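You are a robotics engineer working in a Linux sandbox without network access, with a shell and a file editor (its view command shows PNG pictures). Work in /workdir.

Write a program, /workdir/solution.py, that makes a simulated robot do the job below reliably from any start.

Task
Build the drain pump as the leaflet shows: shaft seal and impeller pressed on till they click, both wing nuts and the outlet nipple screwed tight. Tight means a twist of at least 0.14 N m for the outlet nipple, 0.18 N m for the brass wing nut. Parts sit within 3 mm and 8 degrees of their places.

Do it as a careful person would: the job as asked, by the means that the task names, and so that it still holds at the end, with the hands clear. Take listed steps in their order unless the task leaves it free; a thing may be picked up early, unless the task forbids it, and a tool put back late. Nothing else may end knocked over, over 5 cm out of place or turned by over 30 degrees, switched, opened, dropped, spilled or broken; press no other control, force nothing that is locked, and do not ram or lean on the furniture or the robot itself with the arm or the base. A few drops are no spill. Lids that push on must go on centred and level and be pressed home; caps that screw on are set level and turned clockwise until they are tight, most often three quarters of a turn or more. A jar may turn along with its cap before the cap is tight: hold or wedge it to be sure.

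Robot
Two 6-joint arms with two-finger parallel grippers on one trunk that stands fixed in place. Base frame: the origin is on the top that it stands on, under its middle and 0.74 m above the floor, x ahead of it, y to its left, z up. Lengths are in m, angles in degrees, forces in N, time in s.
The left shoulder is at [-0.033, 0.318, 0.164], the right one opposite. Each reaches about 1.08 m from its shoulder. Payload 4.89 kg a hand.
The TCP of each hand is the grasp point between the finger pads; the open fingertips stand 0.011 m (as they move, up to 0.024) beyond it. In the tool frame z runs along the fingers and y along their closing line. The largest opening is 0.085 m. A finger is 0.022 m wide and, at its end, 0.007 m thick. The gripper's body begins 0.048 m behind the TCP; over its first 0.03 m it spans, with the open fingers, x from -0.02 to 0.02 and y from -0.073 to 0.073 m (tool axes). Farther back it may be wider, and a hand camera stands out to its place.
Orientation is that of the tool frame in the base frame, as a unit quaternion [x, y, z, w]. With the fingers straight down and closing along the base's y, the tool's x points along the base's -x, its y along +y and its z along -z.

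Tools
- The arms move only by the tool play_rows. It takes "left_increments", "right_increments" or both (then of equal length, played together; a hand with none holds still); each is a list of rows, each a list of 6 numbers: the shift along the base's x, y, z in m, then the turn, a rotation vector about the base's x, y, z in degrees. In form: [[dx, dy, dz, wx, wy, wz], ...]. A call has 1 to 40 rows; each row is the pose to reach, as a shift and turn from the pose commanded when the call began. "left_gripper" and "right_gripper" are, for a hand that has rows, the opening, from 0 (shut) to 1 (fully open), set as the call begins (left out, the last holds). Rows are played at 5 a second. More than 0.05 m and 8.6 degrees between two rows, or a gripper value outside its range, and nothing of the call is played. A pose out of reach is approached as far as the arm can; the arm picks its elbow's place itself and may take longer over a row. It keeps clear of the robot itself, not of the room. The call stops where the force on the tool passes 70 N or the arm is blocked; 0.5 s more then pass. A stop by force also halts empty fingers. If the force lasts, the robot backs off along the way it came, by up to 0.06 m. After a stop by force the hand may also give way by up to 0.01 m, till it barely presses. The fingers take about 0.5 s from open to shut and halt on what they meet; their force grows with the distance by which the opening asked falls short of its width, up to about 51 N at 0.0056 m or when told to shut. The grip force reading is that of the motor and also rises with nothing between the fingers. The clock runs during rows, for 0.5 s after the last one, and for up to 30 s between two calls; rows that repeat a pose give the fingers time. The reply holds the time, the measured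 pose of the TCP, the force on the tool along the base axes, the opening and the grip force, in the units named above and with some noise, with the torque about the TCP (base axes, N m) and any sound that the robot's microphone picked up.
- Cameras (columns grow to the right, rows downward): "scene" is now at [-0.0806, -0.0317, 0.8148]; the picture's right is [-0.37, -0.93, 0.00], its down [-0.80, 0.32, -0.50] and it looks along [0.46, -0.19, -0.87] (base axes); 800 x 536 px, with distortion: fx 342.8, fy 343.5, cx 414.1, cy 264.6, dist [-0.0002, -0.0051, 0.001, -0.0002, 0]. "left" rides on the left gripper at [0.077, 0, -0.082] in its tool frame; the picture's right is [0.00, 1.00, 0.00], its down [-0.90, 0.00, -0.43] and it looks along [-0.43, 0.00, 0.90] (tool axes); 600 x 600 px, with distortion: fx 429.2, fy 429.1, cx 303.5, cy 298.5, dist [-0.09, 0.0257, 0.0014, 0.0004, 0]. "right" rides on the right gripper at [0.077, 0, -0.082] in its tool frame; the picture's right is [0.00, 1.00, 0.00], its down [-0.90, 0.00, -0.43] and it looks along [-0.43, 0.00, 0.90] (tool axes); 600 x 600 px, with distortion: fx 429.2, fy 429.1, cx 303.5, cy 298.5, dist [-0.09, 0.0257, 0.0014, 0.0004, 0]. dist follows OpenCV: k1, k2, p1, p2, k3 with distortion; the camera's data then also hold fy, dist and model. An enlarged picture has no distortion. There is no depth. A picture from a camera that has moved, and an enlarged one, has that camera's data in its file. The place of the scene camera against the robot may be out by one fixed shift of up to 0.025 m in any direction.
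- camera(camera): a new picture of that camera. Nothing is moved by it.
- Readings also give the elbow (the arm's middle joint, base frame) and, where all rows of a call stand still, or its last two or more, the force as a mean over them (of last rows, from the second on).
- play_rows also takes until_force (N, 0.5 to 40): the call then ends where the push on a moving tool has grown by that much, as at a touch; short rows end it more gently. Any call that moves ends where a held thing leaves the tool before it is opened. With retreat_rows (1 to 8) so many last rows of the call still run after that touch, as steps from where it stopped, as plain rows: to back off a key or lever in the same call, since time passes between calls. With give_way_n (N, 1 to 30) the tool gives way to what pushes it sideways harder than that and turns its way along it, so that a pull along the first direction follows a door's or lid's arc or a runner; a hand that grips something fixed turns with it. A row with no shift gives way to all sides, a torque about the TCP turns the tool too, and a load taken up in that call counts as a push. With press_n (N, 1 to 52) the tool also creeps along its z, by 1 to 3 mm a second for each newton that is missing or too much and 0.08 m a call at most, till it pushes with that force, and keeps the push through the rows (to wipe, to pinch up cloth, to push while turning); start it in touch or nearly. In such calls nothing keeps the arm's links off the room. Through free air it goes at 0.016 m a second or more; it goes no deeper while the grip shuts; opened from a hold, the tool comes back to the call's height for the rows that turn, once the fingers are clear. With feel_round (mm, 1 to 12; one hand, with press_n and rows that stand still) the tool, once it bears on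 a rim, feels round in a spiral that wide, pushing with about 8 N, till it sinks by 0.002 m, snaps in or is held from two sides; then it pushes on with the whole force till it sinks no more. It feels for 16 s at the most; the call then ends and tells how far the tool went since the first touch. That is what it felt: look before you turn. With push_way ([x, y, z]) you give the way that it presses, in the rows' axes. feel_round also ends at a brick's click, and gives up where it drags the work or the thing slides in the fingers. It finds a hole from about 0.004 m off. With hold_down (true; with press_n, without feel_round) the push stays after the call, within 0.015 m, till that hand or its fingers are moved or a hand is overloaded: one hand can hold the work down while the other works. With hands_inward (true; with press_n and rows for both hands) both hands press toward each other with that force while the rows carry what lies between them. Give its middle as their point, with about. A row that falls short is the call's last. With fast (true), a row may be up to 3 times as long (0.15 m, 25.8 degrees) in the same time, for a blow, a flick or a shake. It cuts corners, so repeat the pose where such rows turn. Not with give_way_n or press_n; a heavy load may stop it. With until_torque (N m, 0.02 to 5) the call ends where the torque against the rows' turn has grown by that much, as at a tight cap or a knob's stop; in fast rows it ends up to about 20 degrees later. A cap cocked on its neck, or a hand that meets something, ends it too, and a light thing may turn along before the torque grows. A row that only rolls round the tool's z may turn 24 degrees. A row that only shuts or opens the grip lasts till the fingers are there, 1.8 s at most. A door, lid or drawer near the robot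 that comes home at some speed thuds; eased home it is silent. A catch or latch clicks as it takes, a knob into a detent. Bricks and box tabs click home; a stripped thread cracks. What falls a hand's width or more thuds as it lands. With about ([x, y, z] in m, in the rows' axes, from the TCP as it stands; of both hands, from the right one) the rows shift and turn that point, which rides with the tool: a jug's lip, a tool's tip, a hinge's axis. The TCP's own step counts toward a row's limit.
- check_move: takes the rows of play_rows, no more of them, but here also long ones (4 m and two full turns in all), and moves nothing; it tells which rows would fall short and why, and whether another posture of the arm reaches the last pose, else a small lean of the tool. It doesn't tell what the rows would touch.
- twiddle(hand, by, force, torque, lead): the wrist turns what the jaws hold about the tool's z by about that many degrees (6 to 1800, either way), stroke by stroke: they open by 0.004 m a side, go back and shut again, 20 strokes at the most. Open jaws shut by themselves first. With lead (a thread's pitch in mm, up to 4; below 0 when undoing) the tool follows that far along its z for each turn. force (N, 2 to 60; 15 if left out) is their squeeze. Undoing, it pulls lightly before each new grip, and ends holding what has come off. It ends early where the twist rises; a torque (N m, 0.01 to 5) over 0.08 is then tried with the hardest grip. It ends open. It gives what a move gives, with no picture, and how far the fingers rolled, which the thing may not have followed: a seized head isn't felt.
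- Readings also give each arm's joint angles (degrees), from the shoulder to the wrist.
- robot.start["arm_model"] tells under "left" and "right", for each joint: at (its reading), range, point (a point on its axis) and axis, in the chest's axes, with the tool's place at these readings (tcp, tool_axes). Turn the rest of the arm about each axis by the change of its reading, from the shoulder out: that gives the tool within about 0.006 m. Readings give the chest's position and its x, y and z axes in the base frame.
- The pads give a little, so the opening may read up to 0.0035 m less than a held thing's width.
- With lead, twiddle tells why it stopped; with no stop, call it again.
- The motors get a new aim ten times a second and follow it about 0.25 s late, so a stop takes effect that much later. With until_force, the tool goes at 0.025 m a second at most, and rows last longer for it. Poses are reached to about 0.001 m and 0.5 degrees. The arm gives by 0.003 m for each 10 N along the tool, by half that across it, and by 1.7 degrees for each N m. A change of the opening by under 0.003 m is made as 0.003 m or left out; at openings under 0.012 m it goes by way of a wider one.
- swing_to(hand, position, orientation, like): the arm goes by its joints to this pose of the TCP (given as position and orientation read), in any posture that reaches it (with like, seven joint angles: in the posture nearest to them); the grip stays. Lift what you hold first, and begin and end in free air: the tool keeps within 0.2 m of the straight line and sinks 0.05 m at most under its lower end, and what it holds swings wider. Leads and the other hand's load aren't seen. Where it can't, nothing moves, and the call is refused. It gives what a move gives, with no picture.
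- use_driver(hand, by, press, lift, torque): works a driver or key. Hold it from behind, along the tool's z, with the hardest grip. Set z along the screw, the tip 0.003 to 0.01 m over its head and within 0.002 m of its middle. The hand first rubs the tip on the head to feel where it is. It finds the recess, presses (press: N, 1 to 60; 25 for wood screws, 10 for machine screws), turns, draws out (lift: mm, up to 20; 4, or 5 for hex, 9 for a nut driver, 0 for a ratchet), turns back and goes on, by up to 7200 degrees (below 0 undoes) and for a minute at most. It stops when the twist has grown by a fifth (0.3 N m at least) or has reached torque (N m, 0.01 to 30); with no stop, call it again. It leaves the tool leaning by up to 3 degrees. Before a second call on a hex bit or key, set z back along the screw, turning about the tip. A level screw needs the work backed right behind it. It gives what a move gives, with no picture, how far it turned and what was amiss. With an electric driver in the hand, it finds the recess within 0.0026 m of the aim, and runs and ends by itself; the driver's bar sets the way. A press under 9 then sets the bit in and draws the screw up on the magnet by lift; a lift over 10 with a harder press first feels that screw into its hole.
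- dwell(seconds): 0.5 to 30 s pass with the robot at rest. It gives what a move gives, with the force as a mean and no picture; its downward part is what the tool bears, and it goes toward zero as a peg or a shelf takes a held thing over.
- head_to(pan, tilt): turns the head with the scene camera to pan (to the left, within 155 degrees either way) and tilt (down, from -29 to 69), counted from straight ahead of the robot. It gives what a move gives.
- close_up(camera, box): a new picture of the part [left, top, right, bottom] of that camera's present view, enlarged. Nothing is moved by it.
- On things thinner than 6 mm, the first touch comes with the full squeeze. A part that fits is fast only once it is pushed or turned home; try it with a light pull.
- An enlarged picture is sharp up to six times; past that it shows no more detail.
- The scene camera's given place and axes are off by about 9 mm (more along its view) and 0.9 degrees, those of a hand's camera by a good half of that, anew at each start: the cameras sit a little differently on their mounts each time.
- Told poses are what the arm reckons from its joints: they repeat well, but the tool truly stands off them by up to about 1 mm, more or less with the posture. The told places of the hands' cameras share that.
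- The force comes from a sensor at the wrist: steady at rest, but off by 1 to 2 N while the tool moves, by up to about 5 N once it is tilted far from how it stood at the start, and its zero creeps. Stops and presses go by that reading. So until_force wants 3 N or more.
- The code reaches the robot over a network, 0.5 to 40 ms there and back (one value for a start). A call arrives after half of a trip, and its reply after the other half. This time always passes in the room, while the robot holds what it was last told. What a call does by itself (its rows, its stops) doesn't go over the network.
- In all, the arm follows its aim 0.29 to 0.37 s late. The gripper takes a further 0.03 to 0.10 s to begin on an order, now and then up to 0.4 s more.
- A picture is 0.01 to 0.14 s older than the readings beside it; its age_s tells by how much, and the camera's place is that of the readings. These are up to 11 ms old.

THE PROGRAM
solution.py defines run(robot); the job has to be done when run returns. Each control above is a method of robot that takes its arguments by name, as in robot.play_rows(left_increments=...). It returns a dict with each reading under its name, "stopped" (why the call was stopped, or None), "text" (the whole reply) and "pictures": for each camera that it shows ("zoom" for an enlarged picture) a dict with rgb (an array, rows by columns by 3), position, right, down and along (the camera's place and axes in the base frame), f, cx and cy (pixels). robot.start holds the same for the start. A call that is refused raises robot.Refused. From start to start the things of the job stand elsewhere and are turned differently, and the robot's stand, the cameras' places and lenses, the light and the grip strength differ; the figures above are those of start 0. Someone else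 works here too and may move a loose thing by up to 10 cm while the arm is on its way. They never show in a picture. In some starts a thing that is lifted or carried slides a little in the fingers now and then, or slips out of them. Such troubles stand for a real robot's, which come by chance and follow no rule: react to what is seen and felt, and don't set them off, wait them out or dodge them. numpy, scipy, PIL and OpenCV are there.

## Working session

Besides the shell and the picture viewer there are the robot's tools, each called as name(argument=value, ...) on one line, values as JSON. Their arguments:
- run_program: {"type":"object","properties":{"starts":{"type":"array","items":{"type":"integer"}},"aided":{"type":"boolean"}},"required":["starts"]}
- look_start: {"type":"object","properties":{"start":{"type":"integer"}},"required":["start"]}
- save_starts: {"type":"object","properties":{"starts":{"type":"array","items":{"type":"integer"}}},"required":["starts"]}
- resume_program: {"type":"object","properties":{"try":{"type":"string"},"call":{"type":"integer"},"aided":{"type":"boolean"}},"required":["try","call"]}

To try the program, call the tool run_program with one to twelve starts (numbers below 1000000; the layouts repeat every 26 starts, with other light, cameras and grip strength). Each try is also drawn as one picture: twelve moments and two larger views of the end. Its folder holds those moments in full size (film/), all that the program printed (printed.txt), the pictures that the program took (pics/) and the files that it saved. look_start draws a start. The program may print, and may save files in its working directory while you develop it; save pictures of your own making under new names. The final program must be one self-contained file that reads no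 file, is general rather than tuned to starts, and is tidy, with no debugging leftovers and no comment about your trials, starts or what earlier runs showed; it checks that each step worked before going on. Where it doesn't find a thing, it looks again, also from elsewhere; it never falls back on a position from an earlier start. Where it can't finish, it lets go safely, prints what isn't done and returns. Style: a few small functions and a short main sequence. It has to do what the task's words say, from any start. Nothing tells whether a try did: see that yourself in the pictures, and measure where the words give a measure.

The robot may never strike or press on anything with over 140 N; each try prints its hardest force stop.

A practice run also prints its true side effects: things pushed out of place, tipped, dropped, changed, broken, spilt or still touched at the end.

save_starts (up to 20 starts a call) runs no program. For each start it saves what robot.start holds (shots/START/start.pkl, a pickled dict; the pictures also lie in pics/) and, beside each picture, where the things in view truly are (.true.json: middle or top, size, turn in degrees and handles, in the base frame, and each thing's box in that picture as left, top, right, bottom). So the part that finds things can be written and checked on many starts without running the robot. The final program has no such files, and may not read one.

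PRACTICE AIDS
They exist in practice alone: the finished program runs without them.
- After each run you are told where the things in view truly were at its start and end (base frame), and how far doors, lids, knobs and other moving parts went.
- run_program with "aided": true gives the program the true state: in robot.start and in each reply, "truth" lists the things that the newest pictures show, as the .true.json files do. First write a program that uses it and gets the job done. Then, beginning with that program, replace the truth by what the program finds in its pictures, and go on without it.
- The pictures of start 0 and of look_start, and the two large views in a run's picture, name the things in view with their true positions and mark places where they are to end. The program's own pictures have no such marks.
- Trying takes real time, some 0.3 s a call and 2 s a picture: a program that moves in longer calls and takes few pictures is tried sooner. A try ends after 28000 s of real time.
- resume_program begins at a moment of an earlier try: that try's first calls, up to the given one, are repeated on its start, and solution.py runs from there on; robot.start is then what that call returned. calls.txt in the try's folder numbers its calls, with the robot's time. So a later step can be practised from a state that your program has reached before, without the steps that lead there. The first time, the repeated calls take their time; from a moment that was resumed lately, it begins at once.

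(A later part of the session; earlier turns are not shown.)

```bash
cd /workdir && cat src/e_arm.py src/f_plan.py
```

```text
# ---------------------------------------------------------------- driving an arm

class Arm:
    def __init__(self, robot, hand):
        self.robot, self.hand, self.reply = robot, hand, robot.start
        self.mount, self.calibrated, self.clicks = np.zeros(6), False, 0
        self.held, self.hold, self.asked, self.opening = None, None, OPEN, OPEN
        self.outmost, self.missed = min(self.joints[0], OUTMOST[hand]), []

    def reading(self, name):
        return np.array(self.reply[f'{self.hand}_{name}'])

    @property
    def pose(self):
        return frame(self.reading('position'), Rotation.from_quat(self.reading('orientation')).as_rotvec(degrees=True))

    @property
    def joints(self):
        return np.delete(self.reading('joint angles'), 2)

    @property
    def width(self):
        return float(self.reading('width'))

    @property
    def holding(self):
        """Whether the held thing still keeps the fingers apart."""
        return self.held is not None and self.width > self.asked + 0.8 * MM

    @property
    def load(self):
        return NOTHING if self.held is None else self.held.at(self.hold).balls

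    @property
    def balls(self):
        return body(self.hand, self.joints, self.width, self.load)[0]

    def play(self, rows, width=None, **options):
        """Plays rows; tells why they were stopped, if they were."""
        options[f'{self.hand}_increments'], carried = np.asarray(rows, float).tolist(), self.holding
        if width is not None:
            self.asked = float(np.clip(width, 0, OPEN))
            options[f'{self.hand}_gripper'] = self.asked / OPEN
        try:
            self.reply = self.robot.play_rows(**options)
        except self.robot.Refused as refusal:
            raise Trouble(f'a move of the {self.hand} arm was refused') from refusal
        self.clicks += bool(re.search('heard:.*(snap|click)', self.reply['text']))
        if carried:
            self.held.pose = self.pose @ self.hold
        if carried and not self.holding:
            raise Trouble(f'the {self.held.name} slipped from the fingers')
        return self.reply['stopped']

    def grip(self, width):
        return self.play(np.zeros((3, 6)), width)

    def shift(self, row, step=0.02, **options):
        """Goes straight by a shift and turn, in rows of the given length."""
        count = min(int(max(norm(row[:3]) / step, norm(row[3:]) / 7)) + 1, 39)
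        return self.play(np.minimum(np.arange(1, count + 2) / count, 1)[:, None] * row, **options)

    def lift(self, height, step=0.02, **options):
        return self.shift(np.array([0, 0, height, 0, 0, 0]), step, **options)

    def line(self, goal, step=0.02, **options):
        return self.shift(difference(self.pose, goal), step, **options)

    def follow(self, path, width=None):
        """Goes through rows of joint angles that lie close together."""
        tools = links(self.hand, path)[-1]
        steps = np.array([difference(a, b) for a, b in zip(tools, tools[1:])])
        stride = 0.022 if self.held else 0.038
        effort = np.r_[0, np.cumsum(np.max([norm(steps[:, :3], axis=1) / stride, norm(steps[:, 3:], axis=1) / 7,
                                            abs(np.diff(path, axis=0))[:, :3].max(1) / 5], 0))]
        marks = np.linspace(0, effort[-1], int(effort[-1]) + 2)[1:]
        rows = links(self.hand, np.transpose([np.interp([*marks, marks[-1]], effort, angles) for angles in path.T]))[-1]
        for chunk in np.array_split(rows, len(rows) // 24 + 1):
            if self.play(difference(self.pose, chunk), width) or not alike(self.pose, chunk[-1], 0.01, 5):
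                reached = norm(difference(self.pose, rows) / (0.038, 0.038, 0.038, 7, 7, 7), axis=1).argmin()
                self.missed.append(rows[-1])
                for row in rows[reached::-1][:4]:
                    self.line(row, 0.04)
                raise Trouble(f'the {self.hand} arm was held up on its way')

    def expect(self, goal):
        """Checks that the tool got to a pose, and notes it if not."""
        if not alike(self.pose, goal, 0.004, 3):
            self.missed.append(goal)
            raise Trouble(f'the {self.hand} hand did not get where it should')

    def zoom(self, point=None, radius=None):
        """A picture from the hand's camera, enlarged to a radius round a point if one is given."""
        box = np.array([0, 0, 600, 600])
        if point is not None:
            offset = carry(inv(self.pose), point) - CAMERA
            depth = offset @ SIGHT
            pixel = 300 + 429 * np.array([offset[1], offset @ np.cross(SIGHT, (0, 1, 0))]) / depth
            half = np.clip(429 * radius / depth, 55, 300)
            middle = np.clip(pixel, half, 600 - half)
            box = np.r_[middle - half, middle + half]
        return self.robot.close_up(camera=self.hand, box=[int(b) for b in box])['pictures']['zoom']


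# ---------------------------------------------------------------- keeping clear of everything

TRANSIT, SHOULDER_MARGIN, LEAFLET_MARGIN, ROOMY, TIGHT = 0.2, 0.028, 0.016, 0.03, 0.015
DRAWN_IN, MISS_COST = (0.33, 0.42), 6
CHANCE = np.random.default_rng(0)
HEAD_DOUBT, HAND_DOUBT, CLOSE_DOUBT = 0.05, 0.012, 0.002
GROUND = np.array(list(itertools.product(np.arange(-0.4, 0.9, 0.03), np.arange(-0.9, 0.9, 0.03), [0])))


class Bench:
    """The two arms, the margin that they keep to the robot's own parts, and what is known of the things."""

    def __init__(self, robot):
        self.robot, self.builder, self.helper = robot, Arm(robot, 'right'), Arm(robot, 'left')
        self.things, self.pump, self.screws, self.ground, self.hint = [], None, {}, None, None
        self.loose = {name: kind.count for name, kind in KINDS.items()}
        self.glances, self.margin, self.mistaken, self.lost = np.zeros(len(GROUND)), ROOMY, [], set()

    def other(self, arm):
        return self.helper if arm is self.builder else self.builder

    def named(self, name):
        return [thing for thing in self.things if thing.name == name]

    def in_front(self, points):
        """Which points lie on the stretch of table that the leaflet faces, where the work is laid out."""
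        across, ahead = carry(inv(self.named('leaflet')[0].pose), points).T[:2]
        return (abs(across - 0.05) < 0.58) & (abs(ahead + 0.24) < 0.36) & ((abs(across) > 0.2) | (ahead < -0.11))

    def worth_searching(self, points):
        """Which points lie where the work is laid out, or clear of the leaflet and near where a thing was lost."""
        to_hint, to_leaflet = (norm(points[..., :2] - place[:2], axis=-1)
                               for place in (self.hint, self.named('leaflet')[0].middle))
        return self.in_front(points) | (to_hint < 0.18) & (to_leaflet > 0.23)

    def look(self, arm, point=None, radius=None):
        balls = np.vstack([MAST, arm.balls[:FIRST_WRIST], self.other(arm).balls])
        return View(arm.zoom(point, radius), arm.mount, balls, arm.pose, arm.width)

    def look_at(self, arm, thing, margin):
        view = self.look(arm, thing.middle, thing.shape.radius + margin)
        view.screens = [other for other in self.things if other is not thing]
        return view

    def supposing(self, thing, *moved):
        """The bench as it would be with a thing taken away, or moved."""
        future = copy.copy(self)
        future.things = [other for other in self.things if other is not thing] + list(moved)
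        future.loose = {**self.loose, thing.name: len(future.named(thing.name))}
        return future


def offsets(thing, points):
    """How far points lie beside, above and under each of a thing's solids."""
    x, y, half_x, half_y, r, bottom, top = thing.shape.solids.T
    u, v, w = np.moveaxis(carry(inv(thing.pose), points), -1, 0)[..., None]
    return np.hypot(np.maximum(abs(u - x) - half_x, 0), np.maximum(abs(v - y) - half_y, 0)) - r, w - top, bottom - w


def thing_gaps(thing, balls):
    """The gap between each ball and a thing; only balls as small as a fingertip get under its overhangs."""
    beside, above, under = offsets(thing, balls[..., :3])
    under *= balls[..., 3:] < 0.015
    return np.hypot((beside - thing.doubt).clip(0), np.maximum(above + 2 * MM, under).clip(0)).min(-1) - balls[..., 3]


def surface(things, points):
    """The height of what lies under each point, or just over it: the table or a top of one of the things."""
    tops = [0 * points[..., 2]]
    for beside, above, _ in (offsets(thing, points) for thing in things):
        tops.append(np.where((beside <= 0) & (above > -4 * MM), points[..., 2:] - above, 0).max(-1))
    return np.max(tops, 0)


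def ball_gaps(balls, others):
    """The gap between each ball and the nearest of the others."""
    gaps = cdist(balls.reshape(-1, 4)[:, :3], others[:, :3]) - others[:, 3]
    return gaps.min(1).reshape(balls.shape[:-1]) - balls[..., 3]


def leeway(bench, balls, spare=()):
    """The room that each ball of an arm has beyond its margin to the mast, its own arm, the table and the things.

    The pads and the load may touch the things in spare."""
    index, heights = np.arange(balls.shape[1]), balls[..., 2] - balls[..., 3]
    gaps = ball_gaps(balls, MAST) - np.where(index < FIRST_CAMERA, bench.margin - 0.012, 0.008)
    outer, inner = balls[:, FIRST_WRIST:, None], balls[:, None, :FIRST_ELBOW]
    own = norm(outer[..., :3] - inner[..., :3], axis=3) - outer[..., 3] - inner[..., 3] - bench.margin
    gaps[:, FIRST_WRIST:] = np.minimum(gaps[:, FIRST_WRIST:], own.min(2))
    low = (index >= FIRST_SHOULDER) & ((index < FIRST_PAD) | (index < FIRST_LOAD) & (heights < -MM))
    gaps[low] = np.minimum(gaps, heights)[low]
    margins = np.select([index < FIRST_UPPER, index < FIRST_PAD, index < FIRST_LOAD],
                        [SHOULDER_MARGIN, 0.005, MM], 0.005)
    for thing in bench.things:
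        part = slice(FIRST_SHOULDER, FIRST_PAD if thing in spare else None)
        margin = np.maximum(margins[part], LEAFLET_MARGIN * (thing.name == 'leaflet'))
        gaps[:, part] = np.minimum(gaps[:, part], thing_gaps(thing, balls[:, part]) - margin)
    return gaps


def between(start, goal):
    return np.linspace(start, goal, int((abs(goal - start) / (1.5, 1.5, 1.5, 3, 3, 5)).max()) + 2)


def shortest(nodes, free):
    """The shortest way from the first row of joint angles to the second, over others, along free legs; or None."""
    costs, checked = cdist(*[nodes * (1, 1, 1, 0.5, 0.5, 0.5)] * 2, 'chebyshev') + 5, set()
    for _ in range(300):
        lengths, before = dijkstra(costs, indices=1, return_predecessors=True)
        if np.isinf(lengths[0]):
            break
        legs = [(0, before[0])]
        while legs[-1][1] != 1:
            legs.append((legs[-1][1], before[legs[-1][1]]))
        for i, j in sorted(set(legs) - checked):
            if not free(between(nodes[i], nodes[j])).all():
                costs[i, j] = costs[j, i] = np.inf
                break
            checked.add((i, j))
        else:
            return np.vstack([between(nodes[i], nodes[j]) for i, j in legs])
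    return None


def clearance(bench, arm, joints, width):
    """For rows of joint angles: the leeway of each ball, also to the other arm, and the wrist's to the arm's foot."""
    balls = body(arm.hand, joints, width, arm.load)
    gaps = np.minimum(leeway(bench, balls), ball_gaps(balls, bench.other(arm).balls) - ROOMY)
    side, _, link, _, wrist, _ = links(arm.hand, joints)
    ahead = HANDED[arm.hand] * dot(wrist + WRIST * link - SHOULDER[arm.hand], np.cross(side, UP))
    return np.c_[gaps, ahead - 0.125]


def route(bench, arm, start, goal, width):
    """Clear rows of joint angles from a start to a goal, at transit height or above (with a load, little above)."""
    def room(joints, ceiling):
        heights = links(arm.hand, joints)[-1][:, 2, 3]
        return np.c_[clearance(bench, arm, joints, width), heights - TRANSIT + 0.01, ceiling - heights]

    ends = links(arm.hand, [start, goal])[-1]
    raised = joints_for(arm.hand, [rise(up) @ end for end in ends for up in (0.07, 0.15, 0.23)])
    on_the_way = links(arm.hand, np.linspace(start, goal, 5)[1:-1])[-1]
    sideways = joints_for(arm.hand, [frame(shift) @ tool for tool in on_the_way
                                     for shift in rim(4, 0)[::2, :3] * 0.015])
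    places = (0.27, 0.3), (0.3, 0.42), (0.38, 0.25), (0.45, 0.42), (0.55, 0.3), (0.65, 0.42), (0.28, 0.21), (0.5, 0.21)
    upright_ones = [posture(turn, roll, *place) for turn in (start[0], goal[0]) for roll in (start[5], goal[5])
                    for place in places]
    tiers = [(0, 0.02, 0.29), (12, 0.015, 0.29), (0, 0.02, 9), (12, 0.015, 9), (12, 0.005, 9), (30, 0, 9)]
    for count, spare, ceiling in tiers[0 if arm.held else 2:]:
        at_ends = room([start, goal], ceiling).min(0)
        least = np.minimum(at_ends - 4 * MM, spare).clip(np.minimum(at_ends, 0)) - MM
        scattered = np.repeat([start, goal], count, 0) + CHANCE.normal(0, (12, 15, 15, 20, 15, 25), (2 * count, 6))
        nodes = np.vstack([start, goal, raised, upright_ones, sideways, np.clip(scattered, *LIMITS.T)])
        path = shortest(nodes[(room(nodes, ceiling) > least).all(1)], lambda joints: room(joints, ceiling) > least)
        if path is not None:
            return path
    arm.missed.append(ends[1])
    raise Trouble(f'the {arm.hand} arm has no free way')


def kept_low(bench, arm, path):
    """A loaded arm's path, let down along the fingers as far as there is room, also over things not yet found."""
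    tools, depths, free = links(arm.hand, path)[-1], np.zeros(len(path)), np.ones(len(path), bool)
    unfound = [KINDS[name].shape.height for name, count in bench.loose.items() if len(bench.named(name)) < count]
    lowest = np.min(tools[:, 2, :3] @ arm.load[:, :3].T, 1) + tools[:, 2, 3]
    least = np.minimum(clearance(bench, arm, path, arm.width) - 4 * MM, 0.01)
    for level in np.arange(0.018 + max([0.007, *unfound]), lowest.max(), 0.012)[::-1]:
        deeper = np.maximum(lowest - level, 0) / -tools[:, 2, 2]
        joints = joints_for(arm.hand, tools @ [rise(depth) for depth in deeper])
        free &= (clearance(bench, arm, joints, arm.width) > least).all(1)
        depths[free] = deeper[free]
    index = np.arange(len(path))
    depths = (depths + 0.014 * np.maximum(abs(index - index[:, None]) - 1, 0)).min(1)
    joints = joints_for(arm.hand, tools @ [rise(depth) for depth in depths])
    return np.where(np.isnan(joints), path, joints)


def backed(pose, height=TRANSIT):
    """A tool pose drawn back along the fingers till it is at least so high."""
    return pose @ rise(max(height - pose[2, 3], 0) / pose[2, 2])


def way_down(pose):
    """Tool poses on the way in along the fingers, from transit height to a pose."""
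    return [backed(pose), *(pose @ rise(-depth * MM) for depth in (120, 90, 60, 40, 20, 0))]


def go_straight(arm, goal, width=None):
    if (width or not alike(arm.pose, goal, 2 * MM, 1)) and arm.line(goal, 0.025, width=width):
        raise Trouble(f'the {arm.hand} hand met something')


def travel(bench, arm, goal, width=None):
    """Takes the tool to a pose: back along the fingers, across, and in along the fingers."""
    step = difference(arm.pose, goal)
    if norm(step[:2]) < 0.02 and norm(step[3:]) < 20 and not abs(joints_for(arm.hand, goal)[0, 5] - arm.joints[5]) > 30:
        go_straight(arm, goal, width)
        return arm.expect(goal)
    start, end = joints_for(arm.hand, [backed(arm.pose), backed(goal)])
    if np.isnan(end).any():
        arm.missed.append(goal)
        raise Trouble(f'the {arm.hand} arm has no way in')
    if not arm.held or np.isnan(start).any():
        go_straight(arm, backed(arm.pose))
        start = arm.joints
    path = route(bench, arm, start, end, width or arm.width)
    path = kept_low(bench, arm, path) if arm.held else path
    first, last = links(arm.hand, path[[0, -1]])[-1]
    if arm.held:
        go_straight(arm, first)
        arm.expect(first)
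    way_in = joints_for(arm.hand, [displaced(last, part * difference(last, goal)) for part in np.linspace(0, 1, 21)])
    arm.follow(np.vstack([path, way_in[np.isfinite(way_in[:, 0])]]), width)
    arm.expect(goal)


def turn_range(bench, arm):
    """How far an arm may turn on its foot. Its shoulder, which sweeps low, keeps off the tall things; the builder's
    stands still till the motor is located, and the helper turns outward only where it stays over the work's table."""
    now = arm.joints[0]
    if arm is bench.builder and bench.loose['motor'] > sum(thing.doubt < HEAD_DOUBT for thing in bench.named('motor')):
        return now - 2, now + 2
    turns = now + np.arange(-360, 361, 2)
    balls = body(arm.hand, posture(0, 0, *DRAWN_IN) + np.outer(turns, np.eye(6)[0]))
    blocked = abs(turns) > LIMITS[0, 1]
    if arm is bench.helper:
        blocked |= (abs(turns - 20) > 110) | (turns < arm.outmost) & ~bench.in_front(balls[:, FIRST_UPPER - 1, :3])
    for thing in bench.named('motor') + bench.named('leaflet'):
        gaps = thing_gaps(thing, balls[:, FIRST_SHOULDER:FIRST_UPPER]).min(1)
        blocked |= gaps < min(SHOULDER_MARGIN, gaps[len(turns) // 2])
    return turns[blocked & (turns < now)].max() + 2, turns[blocked & (turns > now)].min() - 2


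def sweep(arm, joints):
    """The balls of an arm on its direct way to some joint angles."""
    return body(arm.hand, np.linspace(arm.joints, joints, 12))


def waiting_places(bench, arm):
    """Joint angles at which an arm may wait, with their costs: as it stands, or drawn in and turned aside."""
    now, (low, high), others = arm.joints[0], turn_range(bench, arm), bench.other(arm).balls
    turns = np.unique(np.clip(np.r_[now, -150:151:15], low, high))
    joints = np.array([posture(turn, 0, *DRAWN_IN) for turn in turns])
    balls = body(arm.hand, joints, arm.width, arm.load)
    clear = leeway(bench, balls)[:, FIRST_UPPER + 2:].min(1) > 0
    clear &= ball_gaps(balls, others).min(1) > ROOMY
    cut_off = [ball_gaps(sweep(arm, place), others).min() < TIGHT for place in joints]
    missed = sum(alike(pose, links(arm.hand, joints)[-1], 0.05, 20) for pose in arm.missed)
    costs = 0.3 + abs(turns - now) / 300 + 0.8 * np.array(cut_off) + 3 * missed
    places = [(0.0, arm.joints), *zip(costs[clear], joints[clear])]
    return [(cost + max(arm.outmost - place[0], 0) / 40, place) for cost, place in places]


class Plan(NamedTuple):
    cost: float
    arm: Arm
    poses: np.ndarray
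    wait: np.ndarray
    grip: tuple = None


def choose(bench, arm, options, costs=0, width=OPEN, load=NOTHING, spare=()):
    """The cheapest option (a row of tool poses) that an arm can take, with the other arm's waiting place; or None."""
    options, other = np.array(options), bench.other(arm)
    joints = joints_for(arm.hand, options).reshape(len(options), -1, 6)
    costs = costs + (abs(joints[:, 0] - arm.joints) / (200, 200, 200, 400, 400, 400)).max(1) + 0 * joints.sum((1, 2))
    for pose in arm.missed:
        costs += MISS_COST * (alike(pose, options[:, 0], 0.05, 20) | alike(pose, options[:, -1], 0.1, 20))
    low, high = turn_range(bench, arm)
    costs[((joints[..., 0] < low) | (joints[..., 0] > high)).any(1)] = np.nan
    order, places = np.argsort(costs)[:np.isfinite(costs).sum()], None
    for batch in (order[k:k + 36] for k in range(0, len(order), 36)):
        balls = body(arm.hand, joints[batch].reshape(-1, 6), width, load)
        room = leeway(bench, balls, spare).reshape(len(batch), -1).min(1)
        if room.max() < 0:
            continue
        batch, balls, room = batch[room >= 0], balls.reshape(len(batch), -1, 4)[room >= 0], room[room >= 0]
        places, plans = places or waiting_places(bench, other), []
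        for cost, wait in places:
            there = body(other.hand, wait, other.width, other.load)[0]
            inner, outer = (ball_gaps(balls, part).min(1) for part in np.split(there, [FIRST_UPPER + 4]))
            tight = (np.interp([room, inner - ROOMY], (-0.015, 0, 0.015, 0.06), (2.7, 1.2, 0.3, 0)).sum(0)
                     + 8 * np.maximum(0.18 - outer, 0))
            totals = np.where(np.minimum(inner, outer) > bench.margin, costs[batch] + cost + tight, np.inf)
            index = batch[totals.argmin()]
            in_the_way = ball_gaps(sweep(arm, joints[index, 0]), there).min() < TIGHT
            plans.append(Plan(totals.min() + 0.8 * in_the_way, arm, options[index], wait))
        best = min(plans, key=lambda plan: plan.cost)
        if np.isfinite(best.cost):
            return best
    return None


def wait_at(bench, arm, joints):
    if abs(joints - arm.joints).max() > 1:
        travel(bench, arm, links(arm.hand, joints)[-1][0])


def make_way(bench, plan):
    """Sends the other arm to the plan's waiting place; if it cannot get by, the plan's own arm steps aside first."""
    arm, other = plan.arm, bench.other(plan.arm)
    try:
        wait_at(bench, other, plan.wait)
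    except Trouble:
        passing = sweep(other, plan.wait).reshape(-1, 4)
        _, aside = min(waiting_places(bench, arm),
                       key=lambda place: place[0] - 100 * min(ball_gaps(body(arm.hand, place[1]), passing).min(), 0.06))
        wait_at(bench, arm, aside)
        wait_at(bench, other, plan.wait)


def wake(arm):
    """Lifts a hand over everything, and unfolds an arm that stands bent over backward."""
    if arm.lift(0.39 - arm.pose[2, 3]):
        raise Trouble(f'the {arm.hand} hand could not rise')
    if not abs(joints_for(arm.hand, arm.pose)[0] - arm.joints).max() < 5:
        joints = posture(arm.joints[0], arm.joints[5], 0.25, 0.42)
        pose = links(arm.hand, joints)[-1][0]
        arm.reply = arm.robot.swing_to(hand=arm.hand, position=pose[:3, 3].tolist(),
                                       orientation=Rotation.from_matrix(pose[:3, :3]).as_quat().tolist(),
                                       like=np.insert(joints, 2, 0).tolist())
```

```bash
cd /workdir && cat src/h_hand.py
```

```text
# ---------------------------------------------------------------- measuring from close by

def fitted(views, thing, reach, turns, freedom=STANDING, schedules=(FINE,)):
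    """A twin of a thing, fitted to the views within reach of its supposed place; scored by the share that matches."""
    slid, trials = thing.at(thing.pose), []
    slide(views[-1], slid, reach, turns)
    for start, reaches in itertools.product((thing, slid), schedules):
        trials.append(start.at(start.pose))
        trials[-1].score = fit(views, trials[-1], reaches, freedom)
    return max(trials, key=lambda trial: trial.score)


def accept(thing, twin, needs=0.42):
    if twin.score > needs:
        thing.pose, thing.doubt = twin.pose, CLOSE_DOUBT
    return twin.score > needs


def track(views, thing, reach, turns=(0,), freedom=STANDING):
    """Measures a thing that lies within reach of its supposed place; tells whether it is there."""
    return accept(thing, fitted(views, thing, reach, turns, freedom))


def sighted_at(view, thing, pose, height):
    """A twin of a thing at a pose, moved along the line of sight till its foot is at a height."""
    ray = view.camera[:3, 3] - thing.middle
    return thing.at(frame(ray / ray[2] * (height - pose[2, 3])) @ pose)


def standing(views, thing, height, reach, turns):
    """A twin of a thing, fitted as standing at a height, or on the low thing that it would then be buried in."""
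    trial = fitted(views, sighted_at(views[-1], thing, upright(thing.pose), height), reach, turns)
    measured = [other for other in views[-1].screens if other.doubt <= CLOSE_DOUBT]
    top = surface(measured, trial.pose[:3, 3] + 0.007 * UP)
    return fitted(views, sighted_at(views[-1], trial, trial.pose, top), 0.003, (0,)) if top > height + 2 * MM else trial


def bedded(view, thing):
    """A twin of a thing, moved along the line of sight onto what lies close under it."""
    gap = thing.bottom[2] - surface(view.screens, np.r_[thing.middle[:2], thing.bottom[2] + 3 * MM])
    doubt = max(0.03 * norm(view.camera[:3, 3] - thing.middle), 7 * MM)
    return sighted_at(view, thing, thing.pose, thing.pose[2, 3] - gap * (-doubt < gap < 3 * MM))


def locate(views, thing, reach, turns=(0,), needs=0.42):
    """Like track, for a loose thing: if it matches badly as standing, it may be raised, lean or lie."""
    view = views[-1]
    heights = {0, thing.kind.floor, round(max(thing.bottom[2], 0), 3)}
    trials = [(0, standing(views, thing, height, reach, turns)) for height in heights]
    if max(trial.score for _, trial in trials) < 0.68 and thing.name != 'motor':
        guesses = [sighted_at(view, thing, upright(thing.pose), height * MM) for height in (0, 7, 13, 19)]
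        count, schedules = len(view.outline(thing)[0]) + 1, (FINE, (3, 2) + FINE, (5, 4, 3, 2, 2) + FINE)
        for guess, freedom, handicap in [(thing, LEANING, 0.12), *((guess, RAISED, 0.08) for guess in guesses),
                                         *((guess, LEANING, 0.16) for guess in guesses)]:
            trial = bedded(view, fitted(views, guess, reach, (0,) if guess.tipped else turns, freedom, schedules))
            trial.score *= min(len(view.outline(trial)[0]) / count, 1)
            if -MM < trial.bottom[2] < max(heights) + 0.025 and tinted(view, trial):
                trials.append((handicap, trial))
    return accept(thing, max(trials, key=lambda pair: pair[1].score - pair[0])[1], needs)


def align(views, thing):
    """Finds the views' mount, and the place of the thing that they show; gives the share of edges that then match."""
    points, start, seen = thing.shape.edges[::8, :3], thing.pose, []
    for view in views:
        trial = thing.at(start)
        matches(view, trial, 0.03, (-4, 0, 4))
        seen.append(view.project(carry(trial.pose, points)))

    def misses(x):
        views[0].mount[:] = x[:6] * (MM, MM, MM, 0.1, 0.1, 0.1)
        thing.pose = displaced(start, np.r_[x[6:8] * MM, 0, 0, 0, x[8]])
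        expected = np.array([view.project(carry(thing.pose, points)) for view in views])
        return np.r_[np.ravel(expected - seen) / 20, x[:6] / 6]

    misses(least_squares(misses, np.zeros(9)).x)
    return fit(views, thing, (4, 3, 2, 1.5, 1, 1, 0.7, 0.5, 0.5), STANDING, (0.01, 0.01, 0.01, 1, 1, 1))


def viewpoints(bench, arm, thing):
    """Plans, one at a time, to see a thing from four sides."""
    poses = []
    for distance in (0.26, 0.2, 0.26, 0.2):
        plan = viewpoint(bench, arm, thing, distance, poses) or viewpoint(bench, arm, thing, 0.32, poses)
        if plan:
            poses.append(plan.poses[-1])
            yield plan


def calibrate(bench, arm):
    """Finds how a hand's camera sits on its mount, by looking at one thing from several sides."""
    for thing in (thing for name in ('motor', 'housing', 'board', 'impeller', 'nipple') for thing in bench.named(name)):
        if len(list(viewpoints(bench, arm, thing))) < 2:
            continue
        views, trial = [], thing.at(thing.pose)
        for plan in viewpoints(bench, arm, thing):
            go(bench, plan, plan.poses[-1], OPEN)
            views.append(bench.look_at(arm, thing, 0.025))
        arm.calibrated = len(views) > 1 and align(views, trial) > 0.55
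        if arm.calibrated:
            thing.pose, thing.doubt = trial.pose, CLOSE_DOUBT
            return
        arm.mount[:] = 0
    raise Trouble(f'the {arm.hand} camera could not be set right')


def measure_hold(bench, arm):
    """Measures how the held thing sits in the fingers, where it may have slid or turned; tells whether it is seen."""
    thing, trials = arm.held, []
    views = [bench.look(arm, thing.middle, thing.shape.radius + 0.008)]
    swings = [(0, 0)] + [pair for angle in (7, -7, 14, -14, 21, -21) for pair in ((0, angle), (angle, 0))]
    pads = rise(fingertips(arm.width) - 6 * MM)
    for (tilt, turn), drop in itertools.product(swings, (0, 3, -3, 7, 11)):
        swung = pads @ frame(turn=(0, tilt, 0)) @ inv(pads) @ arm.hold @ spin(turn)
        trial = thing.at(rise(-drop * MM) @ arm.pose @ swung)
        trial.score = fit(views, trial, (3,) * bool(trials) + FINE, GRIPPED, axes=arm.pose[:3, :3])
        trials.append(trial)
        if trial.score > 0.72:
            break
    best = max(trials, key=lambda trial: trial.score)
    if best.score > 0.5 and lean(best.pose) < 1.5:
        best.pose = upright(best.pose)
        fit(views, best, FINE[-3:], (0.001, 0.001, 0.001, 0, 0, 2))
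    if best.score > 0.5:
        thing.pose, arm.hold = best.pose, inv(arm.pose) @ best.pose
    return best.score > 0.5


def check_hold(bench, arm, closely=False):
    """Makes sure that the held thing is still there; the limp ring is only felt, the others are measured too."""
    if not arm.holding:
        raise Trouble(f'the {arm.held.name} slipped from the fingers')
    if arm.held.name != 'ring' and not (measure_hold(bench, arm) and lean(DOWN @ arm.hold) < 8) and closely:
        raise Trouble(f'the {arm.held.name} sits askew in the fingers')


# ---------------------------------------------------------------- picking up and setting down

class Grip(NamedTuple):
    """In mm: the fingertips' height over the foot, the width between the pads, the opening on the way in,
    how much less than the width is asked, and how far the TCP is from the axis. turns: where the pads may lie.
    along: for a grip that doesn't follow the part's lean, the place on the part's axis where it is taken."""
    tips: float
    width: float
    opening: float
    squeeze: float = 99
    aside: float = 0
    turns: tuple = tuple(range(0, 360, 15))
    along: float = 0


GRIPS = {'motor': Grip(66.5, 46.7, 68, turns=(0, 180)), 'seal': Grip(3.3, 20, 34, squeeze=3.5),
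         'impeller': Grip(1.5, 41.6, 56, turns=tuple(range(30, 360, 60))), 'ring': Grip(1.5, 6.7, 14, aside=25.5),
         'housing': Grip(36, 30.1, 46), 'nut': Grip(2, 14.4, 28, turns=(0, 180, 15, -15, 165, 195)),
         'ball': Grip(1, 16, 30), 'nipple': Grip(18, 17.8, 32)}
SPARE_GRIPS = {'nut': (Grip(11.2, 2.8, 14, turns=(0, 180), along=14), Grip(5, 32, 42, turns=(90, 270), along=12)),
               'ball': (Grip(1, 16, 23), Grip(10.3, 15.3, 26)), 'seal': (Grip(3.3, 20, 27, squeeze=3.5),)}
TIPPED_GRIPS = {'seal': Grip(1, 20, 34, squeeze=3.5, turns=(90, 270), along=9),
                'nut': Grip(1.2, 31, 46, turns=(90, 270), along=13),
                'nipple': Grip(9, 33.8, 48, turns=(90, 270), along=8)}
UPRIGHT, TILTS, STEEPEST = (0,), (0, 12, -12, 24, -24, 35, -35, 45, -45), 65


def grasp(grip, turn=0, tilt=0):
    """The tool's pose on a part; tilted, it leans about the closing line with its lower corner kept at height."""
    return (spin(turn) @ frame((0, grip.aside * MM, (grip.tips + 6 * abs(np.sin(np.radians(tilt)))) * MM)) @ DOWN
            @ frame(turn=(0, tilt, 0)) @ frame((5 * MM * np.sign(tilt), 0, -fingertips(grip.width * MM))))


def footing(thing, grip):
    """The pose that a grip is taken on: the thing's own, or an upright one under a place on its axis."""
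    x, y, _ = carry(thing.pose, UP * grip.along * MM)
    return frame((x, y, thing.bottom[2]), (0, 0, heading(thing.pose))) if grip.along else thing.pose


def grip_plan(bench, arm, thing, grip, tilts, spare):
    """A plan to take a thing by a grip, such that it can be set down upright; or None."""
    ways = list(itertools.product(grip.turns, tilts))
    grasps = np.array([grasp(grip, turn, tilt) for turn, tilt in ways])
    costs = np.array([abs(tilt) / 20 + (thing.name in ('nut', 'ring') and turn % 180 > 0) for turn, tilt in ways])
    if thing.name == 'ring' and bench.named('board'):
        grasps = spin(heading(bench.named('board')[0].pose) - heading(thing.pose) + 90) @ grasps
    if thing.name == 'housing' and bench.pump and arm is bench.builder:
        costs += np.nan_to_num(abs(joints_for(arm.hand, bench.pump.pose @ rise(0.08) @ grasps)[:, 5]) / 200, nan=9)
    poses = footing(thing, grip) @ grasps
    camera_side, _, from_foot = (thing.pose[:3, 2] @ poses[:, :3, :3]).T
    costs[(poses[:, 2, 2] > -0.6) | (from_foot > 0.7) | thing.tipped & (camera_side < 0)] = np.nan
    options = [way_down(pose) for pose in poses]
    sight = np.pad(np.linspace(CAMERA, (0, 0, 0), 8), ((0, 0), (0, 1)))
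    plan = choose(bench, arm, options, costs, grip.opening * MM, sight, spare)
    if not plan or plan.cost > MISS_COST:
        plan = choose(bench, arm, options, costs, grip.opening * MM, NOTHING, spare)
    return plan and plan._replace(grip=grip)


def grips(thing):
    """The grips that a thing allows as it stands or lies, the best first."""
    if not thing.tipped:
        return [GRIPS[thing.name], *SPARE_GRIPS.get(thing.name, ())]
    grip = TIPPED_GRIPS.get(thing.name)
    axis = grip and (carry(thing.pose, UP * grip.along * MM) - thing.bottom)[2] / MM
    return [grip._replace(tips=tips) for tips in np.arange(grip.tips, max(axis, grip.tips + 1), 3)] if grip else []


def grasp_plan(bench, arm, thing, tilts, roughly=False):
    """A plan to grasp a thing: upright by its usual grip, else by any that it allows; or None.

    Roughly, the small things round it are left out till they are seen from close by.
    Where room is tight, the fingertips may come right up to the leaflet."""
    spare = [other for other in bench.things if other is thing or (thing.name, other.name) == ('ring', 'board')
             or (bench.margin == TIGHT if other.name == 'leaflet' else roughly and other.doubt > CLOSE_DOUBT)]
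    plans = (grip_plan(bench, arm, thing, grip, tilts, spare) for grip in grips(thing)
             if grip is GRIPS[thing.name] or tilts != UPRIGHT)
    return next(filter(None, plans), None)


def inspect(bench, arm, thing):
    """Measures a thing that a hand's camera is near; gives the view of it, or forgets it if it is not there."""
    view = bench.look_at(arm, thing, 0.025)
    if not locate([view], thing, 0.022, range(0, thing.kind.period or 1, 5), needs=0.52):
        bench.mistaken.append(thing.at(thing.pose))
        lose(bench, thing)
        raise Trouble(f'the {thing.name} was not where it had been seen')
    return view


def look_over(bench, plan, thing):
    """Hovers over a thing and measures it and its neighbours; gives the view of it."""
    go(bench, plan, plan.poses[-1] @ rise(-0.09), plan.grip.opening * MM)
    wide = bench.look(plan.arm)
    for other in bench.things:
        neighbour = other.name not in ('leaflet', thing.name) and apart(other.pose, thing.pose) < 0.15
        if neighbour and other.doubt > CLOSE_DOUBT:
            track([wide], other, 0.015, (-5, 0, 5))
    return inspect(bench, plan.arm, thing)


def reach_round(arm, thing, goal):
    """Lowers the open fingers round a thing, feeling for anything in their way."""
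    last = np.r_[3 * MM * goal[:3, 2], 0, 0, 0]
    if arm.line(goal @ rise(-3 * MM), 0.005, until_force=8) or arm.shift(last):
        arm.missed.append(goal)
        raise Trouble(f'the fingers met something at the {thing.name}')
    arm.expect(goal)


def reach_deeper(arm):
    """Draws the finger inside the ring off the rail under it, and goes down while there is room; gives how far."""
    arm.shift(np.r_[-5 * MM * arm.pose[:3, 1], 0, 0, 0])
    height = arm.pose[2, 3]
    if arm.lift(-7 * MM, 0.0025, until_force=4):
        arm.lift(1.1 * MM)
    return height - arm.pose[2, 3]


def close_on(arm, thing, grip):
    """Shuts the fingers on a thing; slowly on a lying one, which may roll in them to its usual width."""
    for width in np.arange(grip.width - 2, max(grip.width - grip.squeeze, 13), -4) if thing.tipped else ():
        arm.grip(width * MM)
    if arm.grip((grip.width - grip.squeeze) * MM):
        arm.lift(1.1 * MM, width=arm.asked)
    if not min(grip.width, GRIPS[thing.name].width) - 3.5 < arm.width / MM < grip.width + 3.5:
        arm.grip(grip.opening * MM)
        raise Trouble(f'the fingers missed the {thing.name}')


def take(bench, plan, thing, tilts):
    """Picks a thing up after a look from above and one from just over it."""
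    arm, views = plan.arm, [look_over(bench, plan, thing)]
    plan = grasp_plan(bench, arm, thing, tilts)
    if not plan:
        raise Trouble(f'there is no room for the fingers round the {thing.name}')
    grip, height = plan.grip, 2 * thing.shape.radius if thing.tipped else thing.shape.height
    on_thing = inv(footing(thing, grip)) @ plan.poses[-1]
    over = (height + (9 - grip.tips) * MM) / -on_thing[2, 2]
    go(bench, plan, plan.poses[-1] @ rise(-over), grip.opening * MM)
    views.append(bench.look_at(arm, thing, 0.01))
    if not locate(views, thing, 0.004):
        raise Trouble(f'the {thing.name} was not under the hand')
    reach_round(arm, thing, footing(thing, grip) @ on_thing)
    if thing.name == 'ring':
        on_thing = rise(-reach_deeper(arm)) @ on_thing
    if thing.tipped:
        on_thing = inv(thing.pose) @ arm.pose
    close_on(arm, thing, grip)
    bench.things.remove(thing)
    bench.loose[thing.name] -= 1
    arm.held, arm.hold, arm.opening = thing, inv(on_thing), grip.opening * MM
    arm.line(arm.pose @ rise(-0.025), 0.01)
    check_hold(bench, arm)


def release(arm):
    """Opens the fingers and draws them back; gives the thing that they held."""
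    thing, arm.held = arm.held, None
    arm.grip(arm.opening)
    arm.line(arm.pose @ rise(-0.05), 0.012)
    return thing


def lower(arm, height, force=5):
    """Lowers the held thing till it bears on something, to 3 mm under a height at most."""
    return arm.lift(height - 3 * MM - arm.held.pose[2, 3], 0.0025, until_force=force)


def haul(thing, poses):
    """The cost of carrying a thing to poses; it is high for the motor, which would do harm if it fell."""
    return (6 if thing.name == 'motor' else 3) * norm(poses[..., :2, 3] - thing.pose[:2, 3], axis=-1)


def free_spots(bench, thing):
    """Poses on the table where a thing has room, first those that are roomy, near and handy for the builder."""
    others = [other for other in bench.things if other is not thing]
    turns = (0, 45, -45, 90) if thing.name == 'motor' else (0,)
    spots = np.array([frame(place) @ spin(heading(thing.pose) + turn) for place in bench.ground for turn in turns])
    edges = np.vstack([np.zeros(3), thing.shape.extremes]) * (1, 1, 0)
    balls = np.pad(edges @ spots[:, :3, :3].transpose(0, 2, 1) + spots[:, None, :3, 3], ((0, 0), (0, 0), (0, 1)))
    gaps = [thing_gaps(other, balls) - ROOMY * (other is bench.pump) - LEAFLET_MARGIN * (other.name == 'leaflet')
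            for other in others]
    room = np.min([ball_gaps(balls, np.c_[FEET, (0, 0, 0), (0.12, 0.11, 0.11)]), *gaps], axis=(0, 2))
    reach = norm(spots[:, :2, 3] - SHOULDER['right'][:2], axis=1)
    costs = (60 * np.maximum(abs(reach - 0.46) - 0.17, 0) + 40 * np.maximum(0.06 - room, 0)
             + haul(thing, spots) + np.tile(np.abs(turns), len(bench.ground)) / 200)
    return spots[room > 0.008][np.argsort(costs[room > 0.008])]


def eased(hold):
    """The hold that a thing is set down by. One taken lying is let go while it still leans, and rocks onto its foot;
    one taken on its head is first laid on its side."""
    axis, left = np.cross(UP, -hold[2, :3]), lean(DOWN @ hold) - STEEPEST
    return hold @ frame(turn=axis / norm(axis) * (left if left < 50 else 90)) @ rise(-5 * MM) if left > 0 else hold


def landings(bench, arm, thing, hold, opening):
    """Plans to set a thing down on the free spots that an arm reaches, the best first."""
    turns = np.array([spin(turn) for turn in range(0, 360, 180 if thing.name == 'motor' else 30)]) @ inv(eased(hold))
    for spot in free_spots(bench, thing):
        if np.isfinite(joints_for(arm.hand, spot @ turns)).any():
            options = [way_down(pose) for pose in rise(0.007) @ spot @ turns]
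            plan = choose(bench.supposing(thing), arm, options, 0, opening, thing.at(hold).balls)
            if plan:
                yield plan


def suits(bench, thing):
    """Whether the builder can work on a thing where it stands: grasp a part upright, turn its hand over the motor."""
    if thing.name != 'motor':
        plan = grasp_plan(bench, bench.builder, thing, UPRIGHT, roughly=True)
        return plan is not None and plan.cost < 2 * MISS_COST
    pump = thing.at(thing.pose)
    pump.shape = FINISHED
    places = [thing.pose @ frame((x * MM, y * MM, 0.15)) for x, y in ((0, 0), (-STUD, 0), (STUD, 0), (0, OUTLET))]
    poses = np.array([place @ spin(turn) @ DOWN for place in places for turn in range(0, 360, 30)])
    rolls = joints_for('right', poses)[:, 5]
    reached = poses[np.isfinite(rolls)]
    return (norm(thing.pose[:2, 3] - SHOULDER['right'][:2]) > 0.255 and np.isnan(rolls).sum() <= len(places)
            and all(choose(bench.supposing(thing, stage), bench.builder, [reached], 0, 0.04, spare=[stage])
                    for stage in (pump, thing)))


def out_of_reach(bench, part):
    return not any(grasp_plan(bench, arm, part, TILTS[:7], roughly=True) for arm in (bench.builder, bench.helper))


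def shuts_in(bench, motor):
    """Whether the pump would keep both hands from a part that one of them could take without it."""
    pump = motor.at(motor.pose)
    pump.shape, pump.doubt = FINISHED, CLOSE_DOUBT
    return any(out_of_reach(bench.supposing(motor, pump), part) and not out_of_reach(bench.supposing(motor), part)
               for part in bench.things if part.name in GRIPS and part is not motor)


def landing(bench, arm, thing, hold, opening):
    """The best plan to set a thing down, and whether the builder can then work on it."""
    passed_over = []
    for plan in itertools.islice(landings(bench, arm, thing, hold, opening), 50):
        moved = thing.at(on_table(plan.poses[-1] @ hold))
        future = bench.supposing(thing, moved)
        future.margin = ROOMY
        if plan.cost < MISS_COST and suits(future, moved) and not (thing.name == 'motor' and shuts_in(future, moved)):
            return plan, True
        passed_over.append(plan)
    return min(passed_over, key=lambda plan: plan.cost // MISS_COST, default=None), False


def set_down(bench, arm):
    """Sets what a hand holds on a free spot of the table."""
    plan, _ = landing(bench, arm, arm.held, arm.hold, arm.opening)
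    if not plan:
        raise Trouble(f'there is no free spot for the {arm.held.name}')
    go(bench, plan, rise(0.02) @ plan.poses[-1])
    check_hold(bench, arm)
    hold = eased(arm.hold)
    arm.line(rise(0.012) @ on_table(plan.poses[-1] @ hold) @ inv(hold))
    lower(arm, -4 * MM)
    thing = release(arm)
    thing.pose = rise(-thing.bottom[2]) @ thing.pose if lean(thing.pose) > 60 else on_table(thing.pose)
    bench.things.append(thing)
    bench.loose[thing.name] += 1


def mover(bench, thing, tilts):
    """A plan to grasp a thing for the hand that can then set it down best; or None."""
    choices = []
    for arm in (bench.builder, bench.helper):
        plan = grasp_plan(bench, arm, thing, tilts, roughly=True)
        if not plan:
            continue
        end, good = landing(bench, arm, thing, inv(plan.poses[-1]) @ thing.pose, plan.grip.opening * MM)
        if end:
            choices.append((plan.cost + (arm is bench.helper) + haul(thing, end.poses[-1]) + 8 * (not good), plan))
    return min(choices, key=lambda choice: choice[0])[1] if choices else None


def relocate(bench, thing):
    """Carries a thing to where the builder can work on it, or else nearer to there."""
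    tilts = TILTS[:3] if thing.name == 'motor' else TILTS
    for bench.margin in (ROOMY, TIGHT):
        plan = mover(bench, thing, tilts)
        if plan and plan.cost <= MISS_COST:
            break
    if plan and plan.arm.calibrated:
        take(bench, plan, thing, tilts)
        return set_down(bench, plan.arm)
    bench.margin = ROOMY
    arm = plan.arm if plan else thing.doubt > CLOSE_DOUBT and look_from(bench, thing, (0.22, 0.3))
    if not arm:
        lose(bench, thing)
        raise Trouble(f'neither hand can move the {thing.name}')
    if arm.calibrated:
        inspect(bench, arm, thing)
    else:
        calibrate(bench, arm)


def make_handy(bench, name):
    """Gives a thing of this name, standing where the builder can work on it."""
    for _ in range(6):
        bench.margin = ROOMY
        survey(bench, [name])
        things = sorted(bench.named(name), key=lambda thing: apart(thing.pose, bench.builder.pose))
        if not things:
            bench.mistaken.clear()
            raise Trouble(f'found no {name}')
        handy = next((thing for thing in things if suits(bench, thing)), None)
        if not handy:
            relocate(bench, things[0])
        elif bench.builder.calibrated:
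            return handy
        else:
            calibrate(bench, bench.builder)
    raise Trouble(f'the {name} could not be brought within reach')


def fetch(bench, name):
    """Gets a part upright into the builder's hand."""
    part = make_handy(bench, name)
    take(bench, grasp_plan(bench, bench.builder, part, UPRIGHT, roughly=True), part, UPRIGHT)
```

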